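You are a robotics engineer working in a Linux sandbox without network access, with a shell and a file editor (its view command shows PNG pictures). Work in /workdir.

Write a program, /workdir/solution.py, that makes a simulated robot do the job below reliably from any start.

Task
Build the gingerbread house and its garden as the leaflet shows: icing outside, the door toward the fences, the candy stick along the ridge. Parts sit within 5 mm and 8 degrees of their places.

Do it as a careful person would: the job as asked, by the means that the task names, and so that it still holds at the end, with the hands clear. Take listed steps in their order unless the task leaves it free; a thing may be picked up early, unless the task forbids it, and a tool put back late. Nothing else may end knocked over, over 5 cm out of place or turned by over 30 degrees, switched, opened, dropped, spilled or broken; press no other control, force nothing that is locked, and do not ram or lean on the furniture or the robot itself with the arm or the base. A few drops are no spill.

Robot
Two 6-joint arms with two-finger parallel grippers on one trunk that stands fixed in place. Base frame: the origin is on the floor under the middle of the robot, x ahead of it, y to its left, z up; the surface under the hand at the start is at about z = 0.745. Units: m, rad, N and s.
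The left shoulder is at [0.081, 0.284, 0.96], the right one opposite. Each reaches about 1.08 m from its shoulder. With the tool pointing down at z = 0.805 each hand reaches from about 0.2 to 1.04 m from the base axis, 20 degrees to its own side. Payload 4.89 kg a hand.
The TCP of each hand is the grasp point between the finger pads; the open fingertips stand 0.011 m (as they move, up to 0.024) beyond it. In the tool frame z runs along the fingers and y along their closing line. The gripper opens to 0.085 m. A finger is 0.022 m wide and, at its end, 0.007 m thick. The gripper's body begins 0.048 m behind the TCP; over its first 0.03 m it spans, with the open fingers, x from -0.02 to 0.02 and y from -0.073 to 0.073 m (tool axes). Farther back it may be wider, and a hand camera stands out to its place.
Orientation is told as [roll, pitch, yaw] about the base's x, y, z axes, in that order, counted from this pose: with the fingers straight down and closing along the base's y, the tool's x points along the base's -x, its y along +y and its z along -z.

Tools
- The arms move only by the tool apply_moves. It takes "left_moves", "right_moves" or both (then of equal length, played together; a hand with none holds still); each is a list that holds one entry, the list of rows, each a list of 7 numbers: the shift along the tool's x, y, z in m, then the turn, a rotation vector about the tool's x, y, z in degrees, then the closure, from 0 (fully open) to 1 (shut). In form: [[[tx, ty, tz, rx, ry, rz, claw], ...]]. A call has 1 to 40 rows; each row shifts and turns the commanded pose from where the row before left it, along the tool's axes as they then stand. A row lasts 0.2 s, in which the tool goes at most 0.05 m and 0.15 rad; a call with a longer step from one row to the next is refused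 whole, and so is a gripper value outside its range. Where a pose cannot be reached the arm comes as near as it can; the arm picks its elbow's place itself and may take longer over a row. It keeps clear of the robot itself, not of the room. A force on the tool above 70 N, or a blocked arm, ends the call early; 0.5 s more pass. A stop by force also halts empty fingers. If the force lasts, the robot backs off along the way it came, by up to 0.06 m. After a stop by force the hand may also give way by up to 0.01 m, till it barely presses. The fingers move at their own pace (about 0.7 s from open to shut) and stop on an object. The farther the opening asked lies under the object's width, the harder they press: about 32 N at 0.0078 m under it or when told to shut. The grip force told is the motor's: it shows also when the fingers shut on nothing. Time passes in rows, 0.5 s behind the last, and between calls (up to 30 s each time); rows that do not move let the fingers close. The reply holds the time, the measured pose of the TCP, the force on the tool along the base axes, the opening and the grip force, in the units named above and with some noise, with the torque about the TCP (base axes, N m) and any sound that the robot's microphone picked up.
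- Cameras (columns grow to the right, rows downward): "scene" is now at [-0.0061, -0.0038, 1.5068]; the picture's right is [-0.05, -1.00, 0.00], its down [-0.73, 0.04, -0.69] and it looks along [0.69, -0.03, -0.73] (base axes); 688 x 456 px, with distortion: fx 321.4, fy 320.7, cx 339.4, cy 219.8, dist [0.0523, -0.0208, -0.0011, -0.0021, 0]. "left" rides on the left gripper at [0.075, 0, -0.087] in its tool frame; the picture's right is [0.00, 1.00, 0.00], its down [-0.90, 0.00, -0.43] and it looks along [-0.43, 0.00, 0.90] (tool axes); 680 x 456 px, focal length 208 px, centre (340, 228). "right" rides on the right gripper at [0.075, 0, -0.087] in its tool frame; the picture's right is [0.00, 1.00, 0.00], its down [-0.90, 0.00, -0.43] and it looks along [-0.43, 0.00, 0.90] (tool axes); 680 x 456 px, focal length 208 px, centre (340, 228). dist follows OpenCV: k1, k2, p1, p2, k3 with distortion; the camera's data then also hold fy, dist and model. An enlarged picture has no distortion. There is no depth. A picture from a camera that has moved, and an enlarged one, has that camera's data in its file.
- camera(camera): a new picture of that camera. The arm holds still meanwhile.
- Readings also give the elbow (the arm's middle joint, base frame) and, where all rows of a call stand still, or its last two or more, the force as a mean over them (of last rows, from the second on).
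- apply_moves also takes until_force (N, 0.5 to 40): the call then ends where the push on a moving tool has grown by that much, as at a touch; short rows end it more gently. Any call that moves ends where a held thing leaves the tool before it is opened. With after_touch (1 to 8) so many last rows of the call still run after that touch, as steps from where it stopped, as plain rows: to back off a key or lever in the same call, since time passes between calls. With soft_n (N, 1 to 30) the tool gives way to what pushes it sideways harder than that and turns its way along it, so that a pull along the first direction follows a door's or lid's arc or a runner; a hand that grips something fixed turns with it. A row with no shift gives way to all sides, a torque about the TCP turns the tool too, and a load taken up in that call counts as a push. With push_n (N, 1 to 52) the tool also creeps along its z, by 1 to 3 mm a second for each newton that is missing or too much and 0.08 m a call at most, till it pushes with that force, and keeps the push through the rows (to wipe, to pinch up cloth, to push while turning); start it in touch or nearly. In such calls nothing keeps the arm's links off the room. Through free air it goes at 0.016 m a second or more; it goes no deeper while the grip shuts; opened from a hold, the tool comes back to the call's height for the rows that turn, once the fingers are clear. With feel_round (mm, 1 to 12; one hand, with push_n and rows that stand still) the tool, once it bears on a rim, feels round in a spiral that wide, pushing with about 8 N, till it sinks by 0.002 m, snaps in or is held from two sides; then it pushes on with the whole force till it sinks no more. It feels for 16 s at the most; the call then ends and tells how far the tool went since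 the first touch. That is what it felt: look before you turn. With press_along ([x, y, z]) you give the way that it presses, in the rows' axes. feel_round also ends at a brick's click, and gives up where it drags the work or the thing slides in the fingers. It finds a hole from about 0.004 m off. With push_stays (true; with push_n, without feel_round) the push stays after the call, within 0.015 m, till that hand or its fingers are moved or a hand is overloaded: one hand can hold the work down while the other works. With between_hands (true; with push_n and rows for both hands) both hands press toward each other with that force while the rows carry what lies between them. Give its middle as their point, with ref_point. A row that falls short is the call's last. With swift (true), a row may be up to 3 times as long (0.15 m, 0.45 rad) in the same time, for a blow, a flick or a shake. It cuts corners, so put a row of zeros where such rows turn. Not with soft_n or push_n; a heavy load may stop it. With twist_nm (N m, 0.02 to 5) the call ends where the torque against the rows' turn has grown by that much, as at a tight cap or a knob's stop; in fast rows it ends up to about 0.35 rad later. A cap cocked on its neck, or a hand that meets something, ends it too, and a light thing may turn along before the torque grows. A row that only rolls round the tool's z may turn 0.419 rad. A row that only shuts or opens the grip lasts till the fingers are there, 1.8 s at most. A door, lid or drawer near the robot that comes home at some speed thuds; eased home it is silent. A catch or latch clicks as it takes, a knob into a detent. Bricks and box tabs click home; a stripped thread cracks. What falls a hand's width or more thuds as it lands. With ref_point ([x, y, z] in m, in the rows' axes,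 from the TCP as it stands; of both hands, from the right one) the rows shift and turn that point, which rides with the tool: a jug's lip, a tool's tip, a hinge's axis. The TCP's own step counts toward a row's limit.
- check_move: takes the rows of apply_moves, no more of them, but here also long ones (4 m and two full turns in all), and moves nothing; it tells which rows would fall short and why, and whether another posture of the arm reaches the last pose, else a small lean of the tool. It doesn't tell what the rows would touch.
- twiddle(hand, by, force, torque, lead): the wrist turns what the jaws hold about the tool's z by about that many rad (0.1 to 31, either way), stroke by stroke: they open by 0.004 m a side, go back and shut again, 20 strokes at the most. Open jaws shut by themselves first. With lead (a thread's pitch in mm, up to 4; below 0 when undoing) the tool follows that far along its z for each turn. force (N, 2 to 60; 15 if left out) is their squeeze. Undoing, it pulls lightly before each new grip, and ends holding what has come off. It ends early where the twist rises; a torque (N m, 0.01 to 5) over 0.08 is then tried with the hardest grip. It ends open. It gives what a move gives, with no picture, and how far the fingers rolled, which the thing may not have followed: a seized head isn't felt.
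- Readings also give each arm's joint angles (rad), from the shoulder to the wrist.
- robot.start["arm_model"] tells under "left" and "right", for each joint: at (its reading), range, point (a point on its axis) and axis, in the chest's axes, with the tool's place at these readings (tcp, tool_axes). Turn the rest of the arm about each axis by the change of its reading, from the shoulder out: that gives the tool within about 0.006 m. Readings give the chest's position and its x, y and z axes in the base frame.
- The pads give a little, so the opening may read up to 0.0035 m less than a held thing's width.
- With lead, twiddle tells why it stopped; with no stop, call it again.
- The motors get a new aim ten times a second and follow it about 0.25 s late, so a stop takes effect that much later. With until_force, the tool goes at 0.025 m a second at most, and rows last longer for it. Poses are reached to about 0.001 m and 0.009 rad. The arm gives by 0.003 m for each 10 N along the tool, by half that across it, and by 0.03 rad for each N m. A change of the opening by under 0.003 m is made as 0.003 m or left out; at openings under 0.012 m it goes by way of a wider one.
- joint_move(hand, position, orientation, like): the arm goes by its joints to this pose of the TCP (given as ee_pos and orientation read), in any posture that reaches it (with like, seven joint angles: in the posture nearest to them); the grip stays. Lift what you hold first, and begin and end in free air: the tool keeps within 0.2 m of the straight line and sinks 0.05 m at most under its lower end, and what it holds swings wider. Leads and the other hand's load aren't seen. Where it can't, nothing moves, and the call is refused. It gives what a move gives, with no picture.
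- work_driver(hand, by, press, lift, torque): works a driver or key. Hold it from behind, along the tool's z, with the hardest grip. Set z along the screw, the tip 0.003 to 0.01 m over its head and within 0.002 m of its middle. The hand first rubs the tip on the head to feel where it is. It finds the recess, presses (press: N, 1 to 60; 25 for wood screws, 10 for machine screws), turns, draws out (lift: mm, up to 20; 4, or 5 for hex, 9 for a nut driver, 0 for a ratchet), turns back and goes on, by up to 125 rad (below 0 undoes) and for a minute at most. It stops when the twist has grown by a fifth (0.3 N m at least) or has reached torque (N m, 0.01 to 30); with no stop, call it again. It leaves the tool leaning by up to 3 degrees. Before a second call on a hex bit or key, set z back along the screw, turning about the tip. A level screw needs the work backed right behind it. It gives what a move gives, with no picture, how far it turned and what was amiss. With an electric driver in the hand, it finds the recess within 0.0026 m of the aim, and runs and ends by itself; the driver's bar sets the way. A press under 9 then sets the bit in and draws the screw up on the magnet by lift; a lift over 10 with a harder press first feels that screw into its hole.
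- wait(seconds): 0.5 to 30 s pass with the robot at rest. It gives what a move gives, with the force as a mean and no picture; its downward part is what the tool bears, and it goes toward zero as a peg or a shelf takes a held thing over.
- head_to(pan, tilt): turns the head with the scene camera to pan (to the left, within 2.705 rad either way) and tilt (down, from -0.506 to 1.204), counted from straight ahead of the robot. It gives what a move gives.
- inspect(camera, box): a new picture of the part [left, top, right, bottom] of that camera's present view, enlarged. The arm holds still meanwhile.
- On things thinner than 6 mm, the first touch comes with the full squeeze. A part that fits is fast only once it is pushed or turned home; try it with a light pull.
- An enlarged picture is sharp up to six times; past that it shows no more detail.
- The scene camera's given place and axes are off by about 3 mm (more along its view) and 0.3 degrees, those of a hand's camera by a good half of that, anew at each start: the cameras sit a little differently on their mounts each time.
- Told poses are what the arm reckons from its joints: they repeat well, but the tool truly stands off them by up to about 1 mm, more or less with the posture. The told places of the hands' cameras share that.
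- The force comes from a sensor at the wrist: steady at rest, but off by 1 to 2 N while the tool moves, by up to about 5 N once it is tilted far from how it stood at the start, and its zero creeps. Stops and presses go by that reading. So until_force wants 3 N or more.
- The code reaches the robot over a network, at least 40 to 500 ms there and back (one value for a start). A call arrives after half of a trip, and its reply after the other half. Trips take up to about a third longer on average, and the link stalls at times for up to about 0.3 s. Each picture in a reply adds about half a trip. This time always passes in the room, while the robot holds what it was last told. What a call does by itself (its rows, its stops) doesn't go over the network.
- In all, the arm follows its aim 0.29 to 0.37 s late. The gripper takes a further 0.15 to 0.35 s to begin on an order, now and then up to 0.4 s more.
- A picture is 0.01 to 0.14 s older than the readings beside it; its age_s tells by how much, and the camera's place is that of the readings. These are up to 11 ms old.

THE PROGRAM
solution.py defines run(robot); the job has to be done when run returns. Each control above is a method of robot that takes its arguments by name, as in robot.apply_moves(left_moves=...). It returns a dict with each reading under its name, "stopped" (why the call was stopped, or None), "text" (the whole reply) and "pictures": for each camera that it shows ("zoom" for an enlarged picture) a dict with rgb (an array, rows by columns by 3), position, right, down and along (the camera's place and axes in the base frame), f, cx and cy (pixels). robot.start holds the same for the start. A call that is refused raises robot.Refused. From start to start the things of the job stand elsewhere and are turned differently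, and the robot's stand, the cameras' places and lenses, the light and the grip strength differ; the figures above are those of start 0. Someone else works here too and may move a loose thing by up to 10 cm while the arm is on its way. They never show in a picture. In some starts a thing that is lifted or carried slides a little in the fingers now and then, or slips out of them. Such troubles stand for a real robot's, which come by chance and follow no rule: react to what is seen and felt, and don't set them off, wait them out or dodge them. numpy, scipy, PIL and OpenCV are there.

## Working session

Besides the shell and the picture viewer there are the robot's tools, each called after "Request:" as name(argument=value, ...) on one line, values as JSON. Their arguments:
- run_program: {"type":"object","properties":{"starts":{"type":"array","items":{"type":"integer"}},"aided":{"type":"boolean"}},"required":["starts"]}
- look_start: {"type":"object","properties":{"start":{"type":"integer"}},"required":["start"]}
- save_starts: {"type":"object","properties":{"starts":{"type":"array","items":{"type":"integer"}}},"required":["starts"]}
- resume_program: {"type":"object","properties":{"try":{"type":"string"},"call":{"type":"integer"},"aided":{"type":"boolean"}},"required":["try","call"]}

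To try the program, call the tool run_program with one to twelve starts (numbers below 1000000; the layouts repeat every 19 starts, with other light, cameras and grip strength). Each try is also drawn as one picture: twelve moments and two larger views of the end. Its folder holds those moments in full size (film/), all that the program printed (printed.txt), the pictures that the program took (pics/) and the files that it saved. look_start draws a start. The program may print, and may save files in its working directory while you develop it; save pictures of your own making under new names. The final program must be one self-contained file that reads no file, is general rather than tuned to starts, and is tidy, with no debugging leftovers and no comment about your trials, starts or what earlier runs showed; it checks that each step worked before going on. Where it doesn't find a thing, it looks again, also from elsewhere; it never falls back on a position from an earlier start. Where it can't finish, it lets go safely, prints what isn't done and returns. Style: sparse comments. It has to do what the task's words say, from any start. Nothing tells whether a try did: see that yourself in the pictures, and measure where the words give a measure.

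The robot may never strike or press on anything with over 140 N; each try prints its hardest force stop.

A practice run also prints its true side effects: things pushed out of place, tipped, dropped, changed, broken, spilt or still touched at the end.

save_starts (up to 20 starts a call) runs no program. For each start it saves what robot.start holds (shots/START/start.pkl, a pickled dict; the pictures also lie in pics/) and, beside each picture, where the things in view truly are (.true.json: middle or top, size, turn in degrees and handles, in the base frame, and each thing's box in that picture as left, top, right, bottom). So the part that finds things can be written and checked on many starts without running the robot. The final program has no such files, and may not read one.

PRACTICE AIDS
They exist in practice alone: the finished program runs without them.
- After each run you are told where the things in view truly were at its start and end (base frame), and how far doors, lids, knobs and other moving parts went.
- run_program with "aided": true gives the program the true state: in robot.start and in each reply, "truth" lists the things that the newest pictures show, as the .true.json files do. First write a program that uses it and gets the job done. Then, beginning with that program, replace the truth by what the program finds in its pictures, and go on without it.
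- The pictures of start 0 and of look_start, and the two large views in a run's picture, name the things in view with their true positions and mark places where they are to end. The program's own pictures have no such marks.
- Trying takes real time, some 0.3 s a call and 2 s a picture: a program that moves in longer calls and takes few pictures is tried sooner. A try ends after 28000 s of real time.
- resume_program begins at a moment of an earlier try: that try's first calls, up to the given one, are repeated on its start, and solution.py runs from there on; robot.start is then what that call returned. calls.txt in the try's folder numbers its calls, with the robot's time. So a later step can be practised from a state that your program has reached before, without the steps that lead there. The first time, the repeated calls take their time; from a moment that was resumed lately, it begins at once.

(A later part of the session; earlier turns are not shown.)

Request:
run_program(starts=[126,127,128,129,130,131,132,133,134,136,137,154])

```text
start 126: the program ran to its end; ended at 1050 s after 606 calls; force stops 0; side effects: none; picture: runs/037_start126/film.png
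truly, at the start (base frame, m): slotted house base middle [0.725, -0.107, 0.753], turned -177.0 degrees; door gable middle [0.734, 0.257, 0.802], turned -88.0 degrees; window gable middle [0.799, 0.259, 0.802], turned -88.0 degrees; gingerbread side middle [0.669, 0.255, 0.778], turned -88.0 degrees; gingerbread side middle [0.604, 0.252, 0.778], turned -88.0 degrees; gingerbread tree middle [0.804, 0.124, 0.79], turned -88.0 degrees; gingerbread tree middle [0.739, 0.122, 0.79], turned -88.0 degrees; red lollipop middle [0.557, 0.132, 0.756], turned -173.0 degrees; red lollipop middle [0.58, 0.054, 0.756], turned -59.0 degrees; gingerbread man middle [0.674, 0.12, 0.784], turned -88.0 degrees; gingerbread fence middle [0.654, -0.317, 0.769], turned -90.0 degrees; gingerbread fence middle [0.654, -0.422, 0.769], turned -90.0 degrees; gingerbread roof middle [0.789, -0.299, 0.761], turned -90.0 degrees; gingerbread roof middle [0.789, -0.404, 0.761], turned -90.0 degrees; candy stick middle [0.789, -0.48, 0.765], turned -90.0 degrees; gable board middle [0.701, 0.206, 0.753], turned -88.0 degrees
truly, at the end (base frame, m): slotted house base middle [0.725, -0.107, 0.753], turned -177.0 degrees; door gable middle [0.725, -0.095, 0.8], turned -177.0 degrees; window gable middle [0.73, -0.19, 0.8], turned 3.0 degrees; gingerbread side middle [0.768, -0.14, 0.776], turned 93.0 degrees; gingerbread side middle [0.685, -0.145, 0.776], turned -87.0 degrees; gingerbread tree middle [0.63, -0.147, 0.788], turned -177.0 degrees; gingerbread tree middle [0.823, -0.137, 0.788], turned -177.0 degrees; red lollipop middle [0.827, -0.052, 0.778], turned 35.0 degrees; red lollipop middle [0.618, -0.062, 0.778], turned 104.0 degrees; gingerbread man middle [0.68, -0.06, 0.782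], turned -177.0 degrees; gingerbread fence middle [0.783, -0.017, 0.767], turned -177.0 degrees; gingerbread fence middle [0.659, -0.023, 0.767], turned -177.0 degrees; gingerbread roof middle [0.693, -0.145, 0.833], turned 3.0 degrees; gingerbread roof middle [0.762, -0.142, 0.833], turned -177.0 degrees; candy stick middle [0.727, -0.142, 0.858], turned -177.0 degrees; roof board middle [0.744, -0.377, 0.755], turned -90.0 degrees

start 127: the program ran to its end; ended at 978 s after 527 calls; force stops 0; side effects: none; picture: runs/037_start127/film.png
truly, at the start (base frame, m): slotted house base middle [0.716, -0.121, 0.753], turned -3.0 degrees; door gable middle [0.676, 0.258, 0.802], turned -84.0 degrees; window gable middle [0.74, 0.264, 0.802], turned -84.0 degrees; gingerbread side middle [0.611, 0.251, 0.778], turned -84.0 degrees; gingerbread side middle [0.546, 0.245, 0.778], turned -84.0 degrees; gingerbread tree middle [0.754, 0.13, 0.79], turned -84.0 degrees; gingerbread tree middle [0.689, 0.123, 0.79], turned -84.0 degrees; red lollipop middle [0.663, 0.089, 0.762], turned -141.0 degrees; red lollipop middle [0.538, 0.019, 0.756], turned 170.0 degrees; gingerbread man middle [0.624, 0.117, 0.784], turned -84.0 degrees; gingerbread fence middle [0.54, -0.346, 0.769], turned -85.0 degrees; gingerbread fence middle [0.549, -0.451, 0.769], turned -85.0 degrees; gingerbread roof middle [0.673, -0.317, 0.761], turned -85.0 degrees; gingerbread roof middle [0.682, -0.421, 0.761], turned -85.0 degrees; candy stick middle [0.688, -0.497, 0.765], turned -85.0 degrees; gable board middle [0.646, 0.204, 0.753], turned -84.0 degrees
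truly, at the end (base frame, m): slotted house base middle [0.716, -0.121, 0.753], turned -3.0 degrees; door gable middle [0.716, -0.133, 0.8], turned -4.0 degrees; window gable middle [0.722, -0.038, 0.8], turned 176.0 degrees; gingerbread side middle [0.76, -0.088, 0.776], turned 87.0 degrees; gingerbread side middle [0.677, -0.083, 0.776], turned -93.0 degrees; gingerbread tree middle [0.814, -0.091, 0.788], turned -4.0 degrees; gingerbread tree middle [0.623, -0.08, 0.788], turned -4.0 degrees; red lollipop middle [0.818, -0.177, 0.778], turned 171.0 degrees; red lollipop middle [0.608, -0.164, 0.778], turned -152.0 degrees; gingerbread man middle [0.755, -0.173, 0.782], turned -4.0 degrees; gingerbread fence middle [0.649, -0.204, 0.767], turned -4.0 degrees; gingerbread fence middle [0.773, -0.211, 0.767], turned -4.0 degrees; gingerbread roof middle [0.685, -0.082, 0.833], turned -4.0 degrees; gingerbread roof middle [0.753, -0.087, 0.833], turned 176.0 degrees; candy stick middle [0.719, -0.085, 0.858], turned 176.0 degrees; roof board middle [0.634, -0.398, 0.755], turned -85.0 degrees

start 128: the program ran to its end; ended at 943 s after 494 calls; force stops 0; side effects: none; picture: runs/037_start128/film.png
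truly, at the start (base frame, m): slotted house base middle [0.757, -0.158, 0.753], turned -90.0 degrees; door gable middle [0.685, 0.195, 0.802], turned -90.0 degrees; window gable middle [0.75, 0.195, 0.802], turned -90.0 degrees; gingerbread side middle [0.62, 0.195, 0.778], turned -90.0 degrees; gingerbread side middle [0.555, 0.195, 0.778], turned -90.0 degrees; gingerbread tree middle [0.75, 0.06, 0.79], turned -90.0 degrees; gingerbread tree middle [0.685, 0.06, 0.79], turned -90.0 degrees; red lollipop middle [0.536, 0.109, 0.764], turned -44.0 degrees; red lollipop middle [0.515, -0.019, 0.756], turned 117.0 degrees; gingerbread man middle [0.62, 0.06, 0.784], turned -90.0 degrees; gingerbread fence middle [0.583, -0.38, 0.769], turned -96.0 degrees; gingerbread fence middle [0.572, -0.485, 0.769], turned -96.0 degrees; gingerbread roof middle [0.719, -0.377, 0.761], turned -96.0 degrees; gingerbread roof middle [0.708, -0.481, 0.761], turned -96.0 degrees; candy stick middle [0.7, -0.557, 0.765], turned -96.0 degrees; gable board middle [0.65, 0.145, 0.753], turned -90.0 degrees
truly, at the end (base frame, m): slotted house base middle [0.757, -0.158, 0.753], turned -90.0 degrees; door gable middle [0.745, -0.157, 0.8], turned -90.0 degrees; window gable middle [0.84, -0.158, 0.8], turned 90.0 degrees; gingerbread side middle [0.793, -0.199, 0.776], turned 0.0 degrees; gingerbread side middle [0.792, -0.116, 0.776], turned 180.0 degrees; gingerbread tree middle [0.792, -0.253, 0.788], turned -90.0 degrees; gingerbread tree middle [0.792, -0.062, 0.788], turned -90.0 degrees; red lollipop middle [0.707, -0.262, 0.778], turned 157.0 degrees; red lollipop middle [0.707, -0.053, 0.778], turned 113.0 degrees; gingerbread man middle [0.707, -0.2, 0.782], turned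 -91.0 degrees; gingerbread fence middle [0.67, -0.095, 0.767], turned -90.0 degrees; gingerbread fence middle [0.67, -0.219, 0.767], turned -90.0 degrees; gingerbread roof middle [0.794, -0.192, 0.833], turned 90.0 degrees; gingerbread roof middle [0.794, -0.123, 0.833], turned -90.0 degrees; candy stick middle [0.792, -0.158, 0.858], turned -90.0 degrees; roof board middle [0.666, -0.45, 0.755], turned -96.0 degrees

start 129: the program ran to its end; ended at 894 s after 537 calls; force stops 0; side effects: none; picture: runs/037_start129/film.png
truly, at the start (base frame, m): slotted house base middle [0.701, -0.057, 0.753], turned 3.0 degrees; door gable middle [0.704, 0.312, 0.802], turned -89.0 degrees; window gable middle [0.769, 0.314, 0.802], turned -89.0 degrees; gingerbread side middle [0.639, 0.311, 0.778], turned -89.0 degrees; gingerbread side middle [0.574, 0.309, 0.778], turned -89.0 degrees; gingerbread tree middle [0.772, 0.179, 0.79], turned -89.0 degrees; gingerbread tree middle [0.707, 0.177, 0.79], turned -89.0 degrees; red lollipop middle [0.493, 0.123, 0.756], turned -6.0 degrees; red lollipop middle [0.553, 0.161, 0.762], turned -7.0 degrees; gingerbread man middle [0.642, 0.176, 0.784], turned -89.0 degrees; gingerbread fence middle [0.585, -0.277, 0.769], turned -98.0 degrees; gingerbread fence middle [0.571, -0.381, 0.769], turned -98.0 degrees; gingerbread roof middle [0.721, -0.277, 0.761], turned -98.0 degrees; gingerbread roof middle [0.708, -0.381, 0.761], turned -98.0 degrees; candy stick middle [0.697, -0.457, 0.765], turned -98.0 degrees; gable board middle [0.67, 0.261, 0.753], turned -89.0 degrees
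truly, at the end (base frame, m): slotted house base middle [0.702, -0.057, 0.753], turned 3.0 degrees; door gable middle [0.702, -0.069, 0.8], turned 3.0 degrees; window gable middle [0.697, 0.026, 0.8], turned -177.0 degrees; gingerbread side middle [0.741, -0.019, 0.776], turned 93.0 degrees; gingerbread side middle [0.658, -0.024, 0.776], turned -87.0 degrees; gingerbread tree middle [0.604, -0.028, 0.788], turned 3.0 degrees; gingerbread tree middle [0.795, -0.016, 0.788], turned 3.0 degrees; red lollipop middle [0.598, -0.112, 0.778], turned 77.0 degrees; red lollipop middle [0.809, -0.1, 0.778], turned -24.0 degrees; gingerbread man middle [0.746, -0.104, 0.782], turned 4.0 degrees; gingerbread fence middle [0.645, -0.148, 0.767], turned 3.0 degrees; gingerbread fence middle [0.768, -0.14, 0.767], turned 3.0 degrees; gingerbread roof middle [0.665, -0.022, 0.833], turned 3.0 degrees; gingerbread roof middle [0.734, -0.018, 0.833], turned -177.0 degrees; candy stick middle [0.7, -0.021, 0.858], turned -177.0 degrees; roof board middle [0.667, -0.349, 0.755], turned -98.0 degrees

start 130: the program ran to its end; ended at 1044 s after 573 calls; force stops 0; side effects: none; picture: runs/037_start130/film.png
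truly, at the start (base frame, m): slotted house base middle [0.694, -0.019, 0.753], turned -90.0 degrees; door gable middle [0.757, 0.375, 0.802], turned -91.0 degrees; window gable middle [0.822, 0.373, 0.802], turned -91.0 degrees; gingerbread side middle [0.692, 0.376, 0.778], turned -91.0 degrees; gingerbread side middle [0.627, 0.378, 0.778], turned -91.0 degrees; gingerbread tree middle [0.819, 0.238, 0.79], turned -91.0 degrees; gingerbread tree middle [0.754, 0.24, 0.79], turned -91.0 degrees; red lollipop middle [0.749, 0.155, 0.756], turned 78.0 degrees; red lollipop middle [0.607, 0.212, 0.762], turned -156.0 degrees; gingerbread man middle [0.689, 0.241, 0.784], turned -91.0 degrees; gingerbread fence middle [0.624, -0.237, 0.769], turned -91.0 degrees; gingerbread fence middle [0.622, -0.342, 0.769], turned -91.0 degrees; gingerbread roof middle [0.759, -0.221, 0.761], turned -91.0 degrees; gingerbread roof middle [0.758, -0.326, 0.761], turned -91.0 degrees; candy stick middle [0.757, -0.402, 0.765], turned -91.0 degrees; gable board middle [0.721, 0.326, 0.753], turned -91.0 degrees
truly, at the end (base frame, m): slotted house base middle [0.694, -0.019, 0.753], turned -90.0 degrees; door gable middle [0.681, -0.018, 0.8], turned -90.0 degrees; window gable middle [0.776, -0.019, 0.8], turned 90.0 degrees; gingerbread side middle [0.728, -0.06, 0.776], turned 0.0 degrees; gingerbread side middle [0.729, 0.023, 0.776], turned -180.0 degrees; gingerbread tree middle [0.729, 0.077, 0.788], turned -90.0 degrees; gingerbread tree middle [0.729, -0.114, 0.788], turned -90.0 degrees; red lollipop middle [0.643, 0.086, 0.778], turned -34.0 degrees; red lollipop middle [0.645, -0.123, 0.778], turned -104.0 degrees; gingerbread man middle [0.643, -0.061, 0.782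], turned -90.0 degrees; gingerbread fence middle [0.607, -0.08, 0.767], turned -90.0 degrees; gingerbread fence middle [0.606, 0.044, 0.767], turned -90.0 degrees; gingerbread roof middle [0.73, -0.053, 0.833], turned -90.0 degrees; gingerbread roof middle [0.73, 0.016, 0.833], turned -90.0 degrees; candy stick middle [0.728, -0.018, 0.858], turned -90.0 degrees; gable board middle [0.721, 0.326, 0.753], turned -91.0 degrees

start 131: the program ran to its end; ended at 970 s after 548 calls; force stops 0; side effects: none; picture: runs/037_start131/film.png
truly, at the start (base frame, m): slotted house base middle [0.725, -0.05, 0.753], turned -90.0 degrees; door gable middle [0.755, 0.33, 0.802], turned -92.0 degrees; window gable middle [0.82, 0.328, 0.802], turned -92.0 degrees; gingerbread side middle [0.69, 0.332, 0.778], turned -92.0 degrees; gingerbread side middle [0.625, 0.334, 0.778], turned -92.0 degrees; gingerbread tree middle [0.815, 0.193, 0.79], turned -92.0 degrees; gingerbread tree middle [0.75, 0.195, 0.79], turned -92.0 degrees; red lollipop middle [0.721, 0.184, 0.762], turned -2.0 degrees; red lollipop middle [0.608, 0.114, 0.756], turned -89.0 degrees; gingerbread man middle [0.685, 0.197, 0.784], turned -92.0 degrees; gingerbread fence middle [0.589, -0.306, 0.769], turned -87.0 degrees; gingerbread fence middle [0.595, -0.411, 0.769], turned -87.0 degrees; gingerbread roof middle [0.723, -0.28, 0.761], turned -87.0 degrees; gingerbread roof middle [0.729, -0.385, 0.761], turned -87.0 degrees; candy stick middle [0.733, -0.461, 0.765], turned -87.0 degrees; roof board middle [0.683, -0.361, 0.755], turned -87.0 degrees
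truly, at the end (base frame, m): slotted house base middle [0.725, -0.05, 0.753], turned -90.0 degrees; door gable middle [0.712, -0.05, 0.8], turned -90.0 degrees; window gable middle [0.807, -0.05, 0.8], turned 90.0 degrees; gingerbread side middle [0.76, -0.092, 0.776], turned -1.0 degrees; gingerbread side middle [0.76, -0.008, 0.776], turned -180.0 degrees; gingerbread tree middle [0.76, -0.146, 0.788], turned -90.0 degrees; gingerbread tree middle [0.76, 0.045, 0.788], turned -90.0 degrees; red lollipop middle [0.675, -0.155, 0.778], turned 84.0 degrees; red lollipop middle [0.677, 0.055, 0.778], turned 75.0 degrees; gingerbread man middle [0.675, -0.092, 0.782], turned -90.0 degrees; gingerbread fence middle [0.638, -0.112, 0.767], turned -90.0 degrees; gingerbread fence middle [0.638, 0.012, 0.767], turned -90.0 degrees; gingerbread roof middle [0.762, -0.084, 0.833], turned -90.0 degrees; gingerbread roof middle [0.762, -0.016, 0.833], turned -90.0 degrees; candy stick middle [0.76, -0.05, 0.858], turned -90.0 degrees; roof board middle [0.683, -0.361, 0.755], turned -87.0 degrees
Looking again: a lollipop is not where it was.

start 132: the program ran to its end; ended at 851 s after 509 calls; force stops 0; side effects: none; picture: runs/037_start132/film.png
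truly, at the start (base frame, m): slotted house base middle [0.687, -0.016, 0.753], turned -89.0 degrees; door gable middle [0.677, 0.355, 0.802], turned -87.0 degrees; window gable middle [0.742, 0.358, 0.802], turned -87.0 degrees; gingerbread side middle [0.612, 0.351, 0.778], turned -87.0 degrees; gingerbread side middle [0.548, 0.347, 0.778], turned -87.0 degrees; gingerbread tree middle [0.75, 0.224, 0.79], turned -87.0 degrees; gingerbread tree middle [0.685, 0.22, 0.79], turned -87.0 degrees; red lollipop middle [0.501, 0.246, 0.756], turned 150.0 degrees; red lollipop middle [0.593, 0.174, 0.758], turned 7.0 degrees; gingerbread man middle [0.62, 0.216, 0.784], turned -87.0 degrees; gingerbread fence middle [0.525, -0.256, 0.769], turned -84.0 degrees; gingerbread fence middle [0.535, -0.36, 0.769], turned -84.0 degrees; gingerbread roof middle [0.657, -0.225, 0.761], turned -84.0 degrees; gingerbread roof middle [0.644, -0.332, 0.761], turned -88.0 degrees; candy stick middle [0.675, -0.405, 0.765], turned -84.0 degrees; gable board middle [0.645, 0.303, 0.753], turned -87.0 degrees
truly, at the end (base frame, m): slotted house base middle [0.687, -0.016, 0.753], turned -89.0 degrees; door gable middle [0.674, -0.016, 0.8], turned -88.0 degrees; window gable middle [0.769, -0.013, 0.8], turned 92.0 degrees; gingerbread side middle [0.723, -0.056, 0.776], turned 1.0 degrees; gingerbread side middle [0.721, 0.027, 0.776], turned -179.0 degrees; gingerbread tree middle [0.719, 0.081, 0.788], turned -89.0 degrees; gingerbread tree middle [0.724, -0.11, 0.788], turned -88.0 degrees; red lollipop middle [0.634, 0.088, 0.778], turned 94.0 degrees; red lollipop middle [0.639, -0.122, 0.778], turned 70.0 degrees; gingerbread man middle [0.638, -0.059, 0.782], turned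 -89.0 degrees; gingerbread fence middle [0.602, -0.079, 0.767], turned -88.0 degrees; gingerbread fence middle [0.599, 0.044, 0.767], turned -88.0 degrees; gingerbread roof middle [0.724, -0.049, 0.833], turned -88.0 degrees; gingerbread roof middle [0.723, 0.02, 0.833], turned -88.0 degrees; candy stick middle [0.721, -0.015, 0.858], turned -88.0 degrees; roof board middle [0.62, -0.306, 0.755], turned -84.0 degrees

start 133: the program ran to its end; ended at 1130 s after 595 calls; force stops 0; side effects: none; picture: runs/037_start133/film.png
truly, at the start (base frame, m): slotted house base middle [0.751, -0.052, 0.753], turned -98.0 degrees; door gable middle [0.745, 0.311, 0.802], turned -94.0 degrees; window gable middle [0.81, 0.306, 0.802], turned -94.0 degrees; gingerbread side middle [0.68, 0.316, 0.778], turned -94.0 degrees; gingerbread side middle [0.615, 0.321, 0.778], turned -94.0 degrees; gingerbread tree middle [0.799, 0.171, 0.79], turned -94.0 degrees; gingerbread tree middle [0.734, 0.176, 0.79], turned -94.0 degrees; red lollipop middle [0.702, 0.221, 0.762], turned 159.0 degrees; red lollipop middle [0.58, 0.143, 0.762], turned -174.0 degrees; gingerbread man middle [0.669, 0.181, 0.784], turned -94.0 degrees; gingerbread fence middle [0.574, -0.288, 0.769], turned -90.0 degrees; gingerbread fence middle [0.573, -0.393, 0.769], turned -90.0 degrees; gingerbread roof middle [0.709, -0.271, 0.761], turned -90.0 degrees; gingerbread roof middle [0.708, -0.376, 0.761], turned -90.0 degrees; candy stick middle [0.707, -0.452, 0.765], turned -90.0 degrees; roof board middle [0.663, -0.349, 0.755], turned -90.0 degrees
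truly, at the end (base frame, m): slotted house base middle [0.751, -0.052, 0.753], turned -98.0 degrees; door gable middle [0.738, -0.049, 0.8], turned -97.0 degrees; window gable middle [0.832, -0.063, 0.8], turned 82.0 degrees; gingerbread side middle [0.78, -0.097, 0.776], turned -8.0 degrees; gingerbread side middle [0.792, -0.015, 0.776], turned 173.0 degrees; gingerbread tree middle [0.773, -0.151, 0.788], turned -98.0 degrees; gingerbread tree middle [0.798, 0.039, 0.788], turned -97.0 degrees; red lollipop middle [0.687, -0.15, 0.777], turned 50.0 degrees; red lollipop middle [0.715, 0.059, 0.778], turned 117.0 degrees; gingerbread man middle [0.696, -0.087, 0.782], turned -98.0 degrees; gingerbread fence middle [0.673, 0.022, 0.767], turned -98.0 degrees; gingerbread fence middle [0.656, -0.101, 0.767], turned -97.0 degrees; gingerbread roof middle [0.782, -0.09, 0.833], turned -98.0 degrees; gingerbread roof middle [0.793, -0.022, 0.833], turned -98.0 degrees; candy stick middle [0.785, -0.056, 0.858], turned -98.0 degrees; roof board middle [0.663, -0.349, 0.755], turned -90.0 degrees
Looking again: a lollipop slipped out of the fingers.

start 134: the program ran to its end; ended at 1049 s after 576 calls; force stops 0; side effects: none; picture: runs/037_start134/film.png
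truly, at the start (base frame, m): slotted house base middle [0.701, -0.058, 0.753], turned -93.0 degrees; door gable middle [0.685, 0.295, 0.802], turned -90.0 degrees; window gable middle [0.75, 0.295, 0.802], turned -90.0 degrees; gingerbread side middle [0.62, 0.295, 0.778], turned -90.0 degrees; gingerbread side middle [0.555, 0.295, 0.778], turned -90.0 degrees; gingerbread tree middle [0.75, 0.16, 0.79], turned -90.0 degrees; gingerbread tree middle [0.685, 0.16, 0.79], turned -90.0 degrees; red lollipop middle [0.53, -0.013, 0.756], turned 61.0 degrees; red lollipop middle [0.629, 0.106, 0.756], turned -83.0 degrees; gingerbread man middle [0.62, 0.16, 0.784], turned -90.0 degrees; gingerbread fence middle [0.524, -0.29, 0.769], turned -90.0 degrees; gingerbread fence middle [0.524, -0.395, 0.769], turned -90.0 degrees; gingerbread roof middle [0.659, -0.272, 0.761], turned -90.0 degrees; gingerbread roof middle [0.659, -0.377, 0.761], turned -90.0 degrees; candy stick middle [0.659, -0.453, 0.765], turned -90.0 degrees; roof board middle [0.614, -0.35, 0.755], turned -90.0 degrees
truly, at the end (base frame, m): slotted house base middle [0.701, -0.058, 0.753], turned -93.0 degrees; door gable middle [0.688, -0.057, 0.8], turned -92.0 degrees; window gable middle [0.783, -0.061, 0.8], turned 88.0 degrees; gingerbread side middle [0.734, -0.101, 0.776], turned -3.0 degrees; gingerbread side middle [0.738, -0.018, 0.776], turned 177.0 degrees; gingerbread tree middle [0.732, -0.155, 0.788], turned -93.0 degrees; gingerbread tree middle [0.74, 0.036, 0.788], turned -93.0 degrees; red lollipop middle [0.655, 0.049, 0.778], turned 131.0 degrees; red lollipop middle [0.646, -0.16, 0.778], turned 77.0 degrees; gingerbread man middle [0.649, -0.097, 0.782], turned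 -92.0 degrees; gingerbread fence middle [0.611, -0.116, 0.767], turned -93.0 degrees; gingerbread fence middle [0.617, 0.008, 0.767], turned -93.0 degrees; gingerbread roof middle [0.736, -0.093, 0.833], turned -92.0 degrees; gingerbread roof middle [0.738, -0.025, 0.833], turned -92.0 degrees; candy stick middle [0.736, -0.059, 0.858], turned -92.0 degrees; roof board middle [0.614, -0.35, 0.755], turned -90.0 degrees
Looking again: a lollipop is not where it was.

start 136: the program ran to its end; ended at 1152 s after 522 calls; force stops 0; side effects: none; picture: runs/037_start136/film.png
truly, at the start (base frame, m): slotted house base middle [0.742, -0.105, 0.753], turned 93.0 degrees; door gable middle [0.735, 0.245, 0.802], turned -90.0 degrees; window gable middle [0.8, 0.245, 0.802], turned -90.0 degrees; gingerbread side middle [0.67, 0.245, 0.778], turned -90.0 degrees; gingerbread side middle [0.605, 0.245, 0.778], turned -90.0 degrees; gingerbread tree middle [0.8, 0.11, 0.79], turned -90.0 degrees; gingerbread tree middle [0.735, 0.11, 0.79], turned -90.0 degrees; red lollipop middle [0.605, 0.155, 0.78], turned -90.0 degrees; red lollipop middle [0.578, -0.002, 0.756], turned 68.0 degrees; gingerbread man middle [0.67, 0.11, 0.784], turned -90.0 degrees; gingerbread fence middle [0.588, -0.358, 0.769], turned -84.0 degrees; gingerbread fence middle [0.599, -0.463, 0.769], turned -84.0 degrees; gingerbread roof middle [0.72, -0.326, 0.761], turned -84.0 degrees; gingerbread roof middle [0.731, -0.43, 0.761], turned -84.0 degrees; candy stick middle [0.74, -0.506, 0.765], turned -84.0 degrees; roof board middle [0.684, -0.408, 0.755], turned -84.0 degrees
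truly, at the end (base frame, m): slotted house base middle [0.742, -0.105, 0.753], turned 93.0 degrees; door gable middle [0.754, -0.105, 0.8], turned 93.0 degrees; window gable middle [0.659, -0.11, 0.8], turned -87.0 degrees; gingerbread side middle [0.709, -0.148, 0.776], turned 3.0 degrees; gingerbread side middle [0.704, -0.065, 0.776], turned -177.0 degrees; gingerbread tree middle [0.713, -0.202, 0.788], turned 93.0 degrees; gingerbread tree middle [0.702, -0.011, 0.788], turned 93.0 degrees; red lollipop middle [0.798, -0.206, 0.778], turned 169.0 degrees; red lollipop middle [0.785, 0.003, 0.778], turned 55.0 degrees; gingerbread man middle [0.789, -0.06, 0.782], turned 93.0 degrees; gingerbread fence middle [0.832, -0.162, 0.767], turned 93.0 degrees; gingerbread fence middle [0.825, -0.038, 0.767], turned 93.0 degrees; gingerbread roof middle [0.708, -0.142, 0.833], turned 93.0 degrees; gingerbread roof middle [0.703, -0.073, 0.833], turned -87.0 degrees; candy stick middle [0.706, -0.107, 0.858], turned 93.0 degrees; roof board middle [0.684, -0.408, 0.755], turned -84.0 degrees

start 137: the program ran to its end; ended at 668 s after 324 calls; force stops 0; side effects: none; picture: runs/037_start137/film.png
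truly, at the start (base frame, m): slotted house base middle [0.591, -0.052, 0.753], turned 89.0 degrees; door gable middle [0.688, 0.314, 0.802], turned -88.0 degrees; window gable middle [0.753, 0.316, 0.802], turned -88.0 degrees; gingerbread side middle [0.623, 0.312, 0.778], turned -88.0 degrees; gingerbread side middle [0.558, 0.31, 0.778], turned -88.0 degrees; gingerbread tree middle [0.758, 0.181, 0.79], turned -88.0 degrees; gingerbread tree middle [0.693, 0.179, 0.79], turned -88.0 degrees; red lollipop middle [0.58, 0.195, 0.763], turned 39.0 degrees; red lollipop middle [0.604, 0.112, 0.756], turned 95.0 degrees; gingerbread man middle [0.628, 0.177, 0.784], turned -88.0 degrees; gingerbread fence middle [0.56, -0.295, 0.769], turned -88.0 degrees; gingerbread fence middle [0.563, -0.4, 0.769], turned -88.0 degrees; gingerbread roof middle [0.695, -0.274, 0.761], turned -88.0 degrees; gingerbread roof middle [0.697, -0.378, 0.761], turned -88.0 degrees; candy stick middle [0.699, -0.454, 0.765], turned -88.0 degrees; gable board middle [0.655, 0.263, 0.753], turned -88.0 degrees
truly, at the end (base frame, m): slotted house base middle [0.591, -0.052, 0.753], turned 89.0 degrees; door gable middle [0.604, -0.053, 0.8], turned 89.0 degrees; window gable middle [0.509, -0.05, 0.8], turned -91.0 degrees; gingerbread side middle [0.558, -0.01, 0.776], turned 178.0 degrees; gingerbread side middle [0.555, -0.093, 0.776], turned -1.0 degrees; gingerbread tree middle [0.758, 0.181, 0.79], turned -88.0 degrees; gingerbread tree middle [0.693, 0.179, 0.79], turned -88.0 degrees; red lollipop middle [0.58, 0.195, 0.763], turned 37.0 degrees; red lollipop middle [0.604, 0.112, 0.756], turned 95.0 degrees; gingerbread man middle [0.628, 0.177, 0.784], turned -88.0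 degrees; gingerbread fence middle [0.753, 0.317, 0.769], turned -88.0 degrees; gingerbread fence middle [0.563, -0.4, 0.769], turned -88.0 degrees; gingerbread roof middle [0.556, -0.017, 0.833], turned -91.0 degrees; gingerbread roof middle [0.553, -0.086, 0.833], turned -91.0 degrees; candy stick middle [0.62, -0.241, 0.757], turned 87.0 degrees; roof board middle [0.652, -0.353, 0.755], turned -88.0 degrees
Looking again: a roof is not where it was.
Looking again: a candy slipped out of the fingers.
Looking again: no part was found that can be moved on.
Looking again: no part was found that can be moved on.
Looking again: no part was found that can be moved on.
Not done: candy, tree, tree, man, lollipop, lollipop, fence, fence

start 154: the program ran to its end; ended at 1073 s after 518 calls; force stops 0; side effects: none; picture: runs/037_start154/film.png
truly, at the start (base frame, m): slotted house base middle [0.733, -0.051, 0.753], turned -90.0 degrees; door gable middle [0.685, 0.295, 0.802], turned -90.0 degrees; window gable middle [0.75, 0.295, 0.802], turned -90.0 degrees; gingerbread side middle [0.62, 0.295, 0.778], turned -90.0 degrees; gingerbread side middle [0.555, 0.295, 0.778], turned -90.0 degrees; gingerbread tree middle [0.75, 0.16, 0.79], turned -90.0 degrees; gingerbread tree middle [0.685, 0.16, 0.79], turned -90.0 degrees; red lollipop middle [0.555, 0.205, 0.78], turned -90.0 degrees; red lollipop middle [0.706, 0.086, 0.756], turned -59.0 degrees; gingerbread man middle [0.62, 0.16, 0.784], turned -90.0 degrees; gingerbread fence middle [0.6, -0.286, 0.769], turned -97.0 degrees; gingerbread fence middle [0.587, -0.39, 0.769], turned -97.0 degrees; gingerbread roof middle [0.736, -0.285, 0.761], turned -97.0 degrees; gingerbread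 roof middle [0.723, -0.389, 0.761], turned -97.0 degrees; candy stick middle [0.714, -0.464, 0.765], turned -97.0 degrees; roof board middle [0.682, -0.357, 0.755], turned -97.0 degrees
truly, at the end (base frame, m): slotted house base middle [0.733, -0.051, 0.753], turned -90.0 degrees; door gable middle [0.721, -0.051, 0.8], turned -90.0 degrees; window gable middle [0.816, -0.051, 0.8], turned 90.0 degrees; gingerbread side middle [0.768, -0.093, 0.776], turned 0.0 degrees; gingerbread side middle [0.768, -0.01, 0.776], turned -180.0 degrees; gingerbread tree middle [0.769, 0.045, 0.788], turned -90.0 degrees; gingerbread tree middle [0.769, -0.147, 0.788], turned -90.0 degrees; red lollipop middle [0.684, -0.156, 0.778], turned -105.0 degrees; red lollipop middle [0.684, 0.054, 0.778], turned -179.0 degrees; gingerbread man middle [0.684, -0.093, 0.782], turned -90.0 degrees; gingerbread fence middle [0.647, -0.113, 0.767], turned -90.0 degrees; gingerbread fence middle [0.646, 0.011, 0.767], turned -90.0 degrees; gingerbread roof middle [0.769, -0.085, 0.833], turned -90.0 degrees; gingerbread roof middle [0.77, -0.016, 0.833], turned -90.0 degrees; candy stick middle [0.769, -0.051, 0.858], turned 90.0 degrees; roof board middle [0.682, -0.357, 0.755], turned -97.0 degrees
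```

View /workdir/runs/037_start137/film.png

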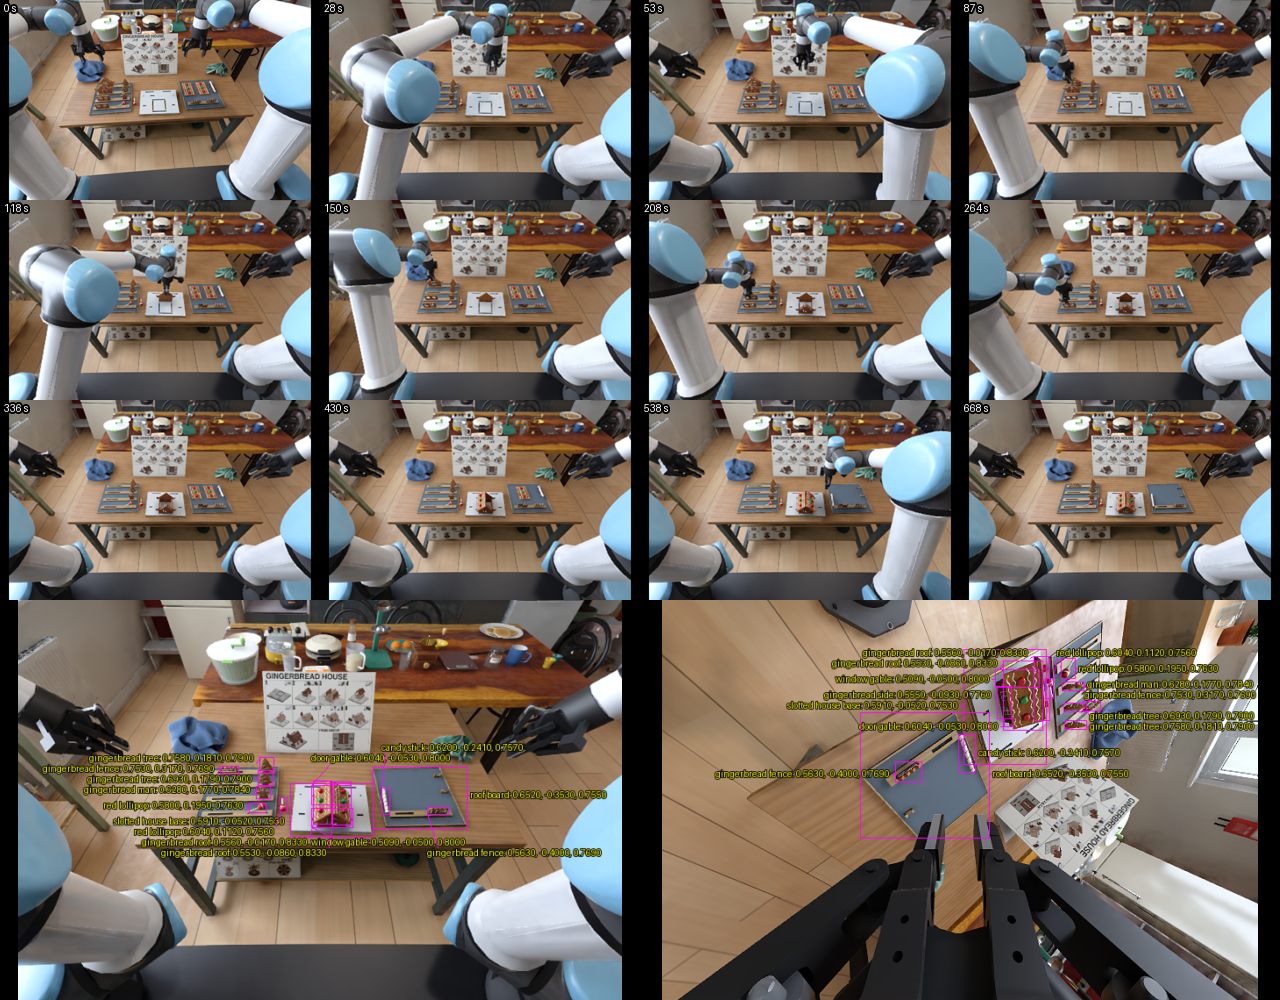

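```bash
cd /workdir; ls runs/037_start137; ls runs/037_start137/pics | tail -60 | tr '\n' ' '; ls runs/037_start137/film; sed -n 195,330p runs/037_start137/calls.txt | cut -c1-150
```

```text
calls.txt
film
film.png
pics
printed.txt
solution.py
313_zoom.json 313_zoom.png 316_zoom.json 316_zoom.png 318_zoom.json 318_zoom.png 322_zoom.json 322_zoom.png 323_zoom.json 323_zoom.png 324_zoom.json 324_zoom.png 326_zoom.json 326_zoom.png 327_zoom.json 327_zoom.png 328_zoom.json 328_zoom.png 339_zoom.json 339_zoom.png 340_zoom.json 340_zoom.png 341_zoom.json 341_zoom.png 343_zoom.json 343_zoom.png 344_zoom.json 344_zoom.png 345_zoom.json 345_zoom.png 351_zoom.json 351_zoom.png 352_zoom.json 352_zoom.png 353_zoom.json 353_zoom.png 356_zoom.json 356_zoom.png 357_zoom.json 357_zoom.png 358_zoom.json 358_zoom.png 359_zoom.json 359_zoom.png 360_zoom.json 360_zoom.png 361_zoom.json 361_zoom.png 362_zoom.json 362_zoom.png 363_zoom.json 363_zoom.png 364_zoom.json 364_zoom.png 365_zoom.json 365_zoom.png 366_zoom.json 366_zoom.png 367_zoom.json 367_zoom.png 00_0s.png
01_28s.png
02_53s.png
03_87s.png
04_118s.png
05_150s.png
06_208s.png
07_264s.png
08_336s.png
09_430s.png
10_538s.png
11_668s.png
195 383.9 s inspect
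196 386.2 s apply_moves
197 388.2 s apply_moves
198 390.7 s apply_moves
199 392.8 s apply_moves
200 395.2 s apply_moves
201 395.6 s inspect
202 396.0 s inspect
203 396.6 s inspect
204 405.4 s apply_moves
205 405.7 s inspect
206 406.2 s inspect
207 406.7 s inspect
208 412.3 s apply_moves
209 412.7 s inspect
210 413.2 s inspect
211 413.7 s inspect
212 421.4 s apply_moves
213 421.7 s inspect
214 422.2 s inspect
215 422.7 s inspect
216 423.2 s inspect
217 423.7 s inspect
218 424.2 s inspect
219 430.1 s inspect
220 435.2 s apply_moves
221 435.6 s inspect
222 442.2 s apply_moves
223 442.6 s inspect
224 447.4 s apply_moves
225 447.8 s inspect
226 448.3 s inspect
227 448.8 s inspect
228 454.5 s apply_moves
229 454.9 s inspect
230 455.4 s inspect
231 455.9 s inspect
232 459.0 s apply_moves
233 461.6 s apply_moves
234 463.2 s apply_moves
235 465.2 s apply_moves
236 468.0 s apply_moves
237 468.4 s inspect
238 468.9 s inspect
239 469.4 s inspect
240 473.6 s apply_moves
241 474.0 s inspect
242 474.5 s inspect
243 474.9 s inspect
244 477.6 s apply_moves
245 479.6 s apply_moves
246 482.2 s apply_moves
247 483.8 s apply_moves
248 486.2 s apply_moves
249 486.6 s inspect
250 487.1 s inspect
251 487.5 s inspect
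252 495.9 s apply_moves
253 496.3 s inspect
254 496.8 s inspect
255 497.2 s inspect
256 503.2 s apply_moves
257 503.5 s inspect
258 504.0 s inspect
259 504.5 s inspect
260 507.3 s apply_moves
261 509.9 s apply_moves
262 511.5 s apply_moves
263 513.5 s apply_moves
264 517.2 s apply_moves
265 518.5 s wait
266 520.2 s apply_moves
267 524.2 s apply_moves
268 524.6 s inspect
269 525.1 s inspect
270 525.6 s inspect
271 526.1 s inspect
272 526.6 s inspect
273 527.1 s inspect
274 532.4 s inspect
275 537.6 s apply_moves
276 537.9 s inspect
277 544.6 s apply_moves
278 544.9 s inspect
279 571.4 s apply_moves
280 577.5 s apply_moves
281 577.8 s inspect
282 578.3 s inspect
283 578.8 s inspect
284 584.1 s apply_moves
285 584.5 s inspect
286 585.0 s inspect
287 585.5 s inspect
288 588.5 s apply_moves
289 591.1 s apply_moves
290 592.7 s apply_moves
291 594.6 s apply_moves
292 596.2 s apply_moves
293 598.1 s apply_moves
294 599.5 s apply_moves
295 601.3 s apply_moves
296 608.5 s apply_moves
297 608.8 s inspect
298 609.3 s inspect
299 609.8 s inspect
300 612.8 s apply_moves
301 613.1 s inspect
302 613.6 s inspect
303 614.1 s inspect
304 616.9 s apply_moves
305 620.3 s apply_moves
306 622.9 s apply_moves
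307 624.5 s apply_moves
308 626.3 s apply_moves
309 626.7 s inspect
310 627.2 s inspect
311 627.7 s inspect
312 646.7 s apply_moves
313 647.1 s inspect
314 647.6 s inspect
315 648.0 s inspect
316 648.6 s inspect
317 649.1 s inspect
318 649.5 s inspect
319 665.5 s inspect
320 666.0 s inspect
321 666.4 s inspect
322 666.9 s inspect
323 667.5 s inspect
324 667.9 s inspect
```

```bash
cd /workdir; cat > /tmp/chk.py <<'EOF'
import numpy as np
D={126:(.725,-.107,-177,.693,-.145,.762,-.142,.727,-.142),127:(.716,-.121,-3,.685,-.082,.753,-.087,.719,-.085),128:(.757,-.158,-90,.794,-.192,.794,-.123,.792,-.158),
129:(.702,-.057,3,.665,-.022,.734,-.018,.7,-.021),130:(.694,-.019,-90,.73,-.053,.73,.016,.728,-.018),131:(.725,-.05,-90,.762,-.084,.762,-.016,.76,-.05),
132:(.687,-.016,-89,.724,-.049,.723,.02,.721,-.015),133:(.751,-.052,-98,.782,-.09,.793,-.022,.785,-.056),134:(.701,-.058,-93,.736,-.093,.738,-.025,.736,-.059),
136:(.742,-.105,93,.708,-.142,.703,-.073,.706,-.107),154:(.733,-.051,-90,.769,-.085,.77,-.016,.769,-.051)}
for k,d in D.items():
    a=np.radians(d[2]); R=np.array([[np.cos(a),-np.sin(a)],[np.sin(a),np.cos(a)]])
    print(k,((np.reshape(d[3:],(3,2))-d[:2])@R*1000).round(1).tolist())
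EOF
python3 /tmp/chk.py; cat dev/t38.py; ls dev; ls runs/036_start121/*.pkl
```

```text
126 [[33.9, 36.3], [-35.1, 36.9], [-0.2, 35.1]]
127 [[-33.0, 37.3], [35.2, 35.9], [1.1, 36.1]]
128 [[34.0, 37.0], [-35.0, 37.0], [0.0, 35.0]]
129 [[-35.1, 36.9], [34.0, 37.3], [-0.1, 36.1]]
130 [[34.0, 36.0], [-35.0, 36.0], [-1.0, 34.0]]
131 [[34.0, 37.0], [-34.0, 37.0], [0.0, 35.0]]
132 [[33.6, 36.4], [-35.4, 36.6], [-0.4, 34.0]]
133 [[33.3, 36.0], [-35.6, 37.4], [-0.8, 34.2]]
134 [[33.1, 36.8], [-34.9, 35.2], [-0.8, 35.0]]
136 [[-35.2, 35.9], [34.0, 37.3], [-0.1, 36.1]]
154 [[34.0, 36.0], [-35.0, 37.0], [0.0, 36.0]]
exec(open('/workdir/dev/dropview.py').read())
w=world_of(pickle.load(open(sys.argv[1],'rb'))); P=planner_of(w); g=[p for p in w.parts if p.kind==sys.argv[2] and not p.goal][0]; g.mark=g.mark or 'window'
t=time.time(); print(tell(P.choose()),time.time()-t)
for drop in [None]+[p for p in w.parts if p is not g and np.linalg.norm(p.middle-g.middle)<0.13]:
    if drop: w.parts.remove(drop)
    room=Room(w,g); tk=P.takes(room,g,False); print(drop and (drop.kind,drop.middle),len(tk),[(a.name,round(c,1),round(np.arccos(-(g.pose@gr.tool)[2,2])/DEG)) for a,gr,c in tk][:12], tell(P.onward([g],w.open_goals())))
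    if drop: w.parts.append(drop)
base_021_start3.pkl
base_022_start1.pkl
base_022_start10.pkl
base_022_start8.pkl
base_024_start6.pkl
base_024_start9.pkl
boards.pkl
collect.py
devlib.py
dg.sh
drop.py
dropview.py
ed.py
ex3.py
ex4.py
ex5.py
ex6.py
ex7.py
ex8.py
ex9.py
ex_lib.py
exbase.py
final.py
final_solution.py
geo.py
grab.py
gripdata.pkl
gripdata.py
grips.py
lg.sh
mk.sh
mks.sh
mont.py
replay.py
sab.py
sets
sh.py
sol_029.py
sol_036.py
sol_037_final.py
src
src_015
src_020
src_023
src_026
t.py
t10.py
t11.py
t12.py
t13.py
t14.py
t15.py
t16.py
t2.py
t20.py
t21.py
t22.py
t23.py
t24.py
t25.py
t26.py
t27.py
t28.py
t29.py
t3.py
t30.py
t31.py
t32.py
t33.py
t34.py
t35.py
t36.py
t37.py
t38.py
t39.py
t4.py
t40.py
t41.py
t42.py
t43.py
t44.py
t45.py
t46.py
t47.py
t48.py
t49.py
t5.py
t50.py
t6.py
t7.py
t8.py
t9.py
world0.pkl
world1.pkl
world10.pkl
world11.pkl
world2.pkl
world3.pkl
world4.pkl
world5.pkl
world6.pkl
world7.pkl
world8.pkl
world9.pkl
runs/036_start121/calls.pkl
runs/036_start121/w028.pkl
runs/036_start121/w065.pkl
runs/036_start121/w099.pkl
runs/036_start121/w165.pkl
runs/036_start121/w212.pkl
runs/036_start121/w239.pkl
runs/036_start121/w269.pkl
runs/036_start121/w297.pkl
runs/036_start121/w329.pkl
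runs/036_start121/w362.pkl
runs/036_start121/w405.pkl
runs/036_start121/w442.pkl
runs/036_start121/w470.pkl
runs/036_start121/w509.pkl
runs/036_start121/w537.pkl
runs/036_start121/w572.pkl
runs/036_start121/w609.pkl
```

```bash
cd /workdir; ls runs/037_start137/pics | grep png | tail -75 | tr '\n' ' '; python3 - <<'EOF'
import cv2,glob,numpy as np
fs=sorted(glob.glob('/workdir/runs/037_start137/pics/*.png'))
print(len(fs))
pick=[f for f in fs if int(f.split('/')[-1][:3]) in (294,295,296,309,311,316,318,313,322)]
ims=[cv2.resize(cv2.imread(f),(560,376)) for f in pick]
for im,f in zip(ims,pick): cv2.putText(im,f.split('/')[-1],(5,20),0,0.6,(0,255,255),2)
ims+=[ims[0]*0]*(-len(ims)%3)
cv2.imwrite('/workdir/v/a.png',np.vstack([np.hstack(ims[k:k+3]) for k in range(0,len(ims),3)]))
EOF
```

```text
235_zoom.png 236_zoom.png 237_zoom.png 240_zoom.png 241_zoom.png 242_zoom.png 244_zoom.png 245_zoom.png 246_zoom.png 248_zoom.png 249_zoom.png 250_zoom.png 251_zoom.png 252_zoom.png 253_zoom.png 254_zoom.png 257_zoom.png 259_zoom.png 261_zoom.png 262_zoom.png 263_zoom.png 266_zoom.png 267_zoom.png 268_zoom.png 274_zoom.png 275_zoom.png 276_zoom.png 278_zoom.png 279_zoom.png 280_zoom.png 287_zoom.png 288_zoom.png 289_zoom.png 291_zoom.png 292_zoom.png 293_zoom.png 295_zoom.png 296_zoom.png 297_zoom.png 307_zoom.png 308_zoom.png 309_zoom.png 310_zoom.png 311_zoom.png 312_zoom.png 313_zoom.png 316_zoom.png 318_zoom.png 322_zoom.png 323_zoom.png 324_zoom.png 326_zoom.png 327_zoom.png 328_zoom.png 339_zoom.png 340_zoom.png 341_zoom.png 343_zoom.png 344_zoom.png 345_zoom.png 351_zoom.png 352_zoom.png 353_zoom.png 356_zoom.png 357_zoom.png 358_zoom.png 359_zoom.png 360_zoom.png 361_zoom.png 362_zoom.png 363_zoom.png 364_zoom.png 365_zoom.png 366_zoom.png 367_zoom.png 173
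```

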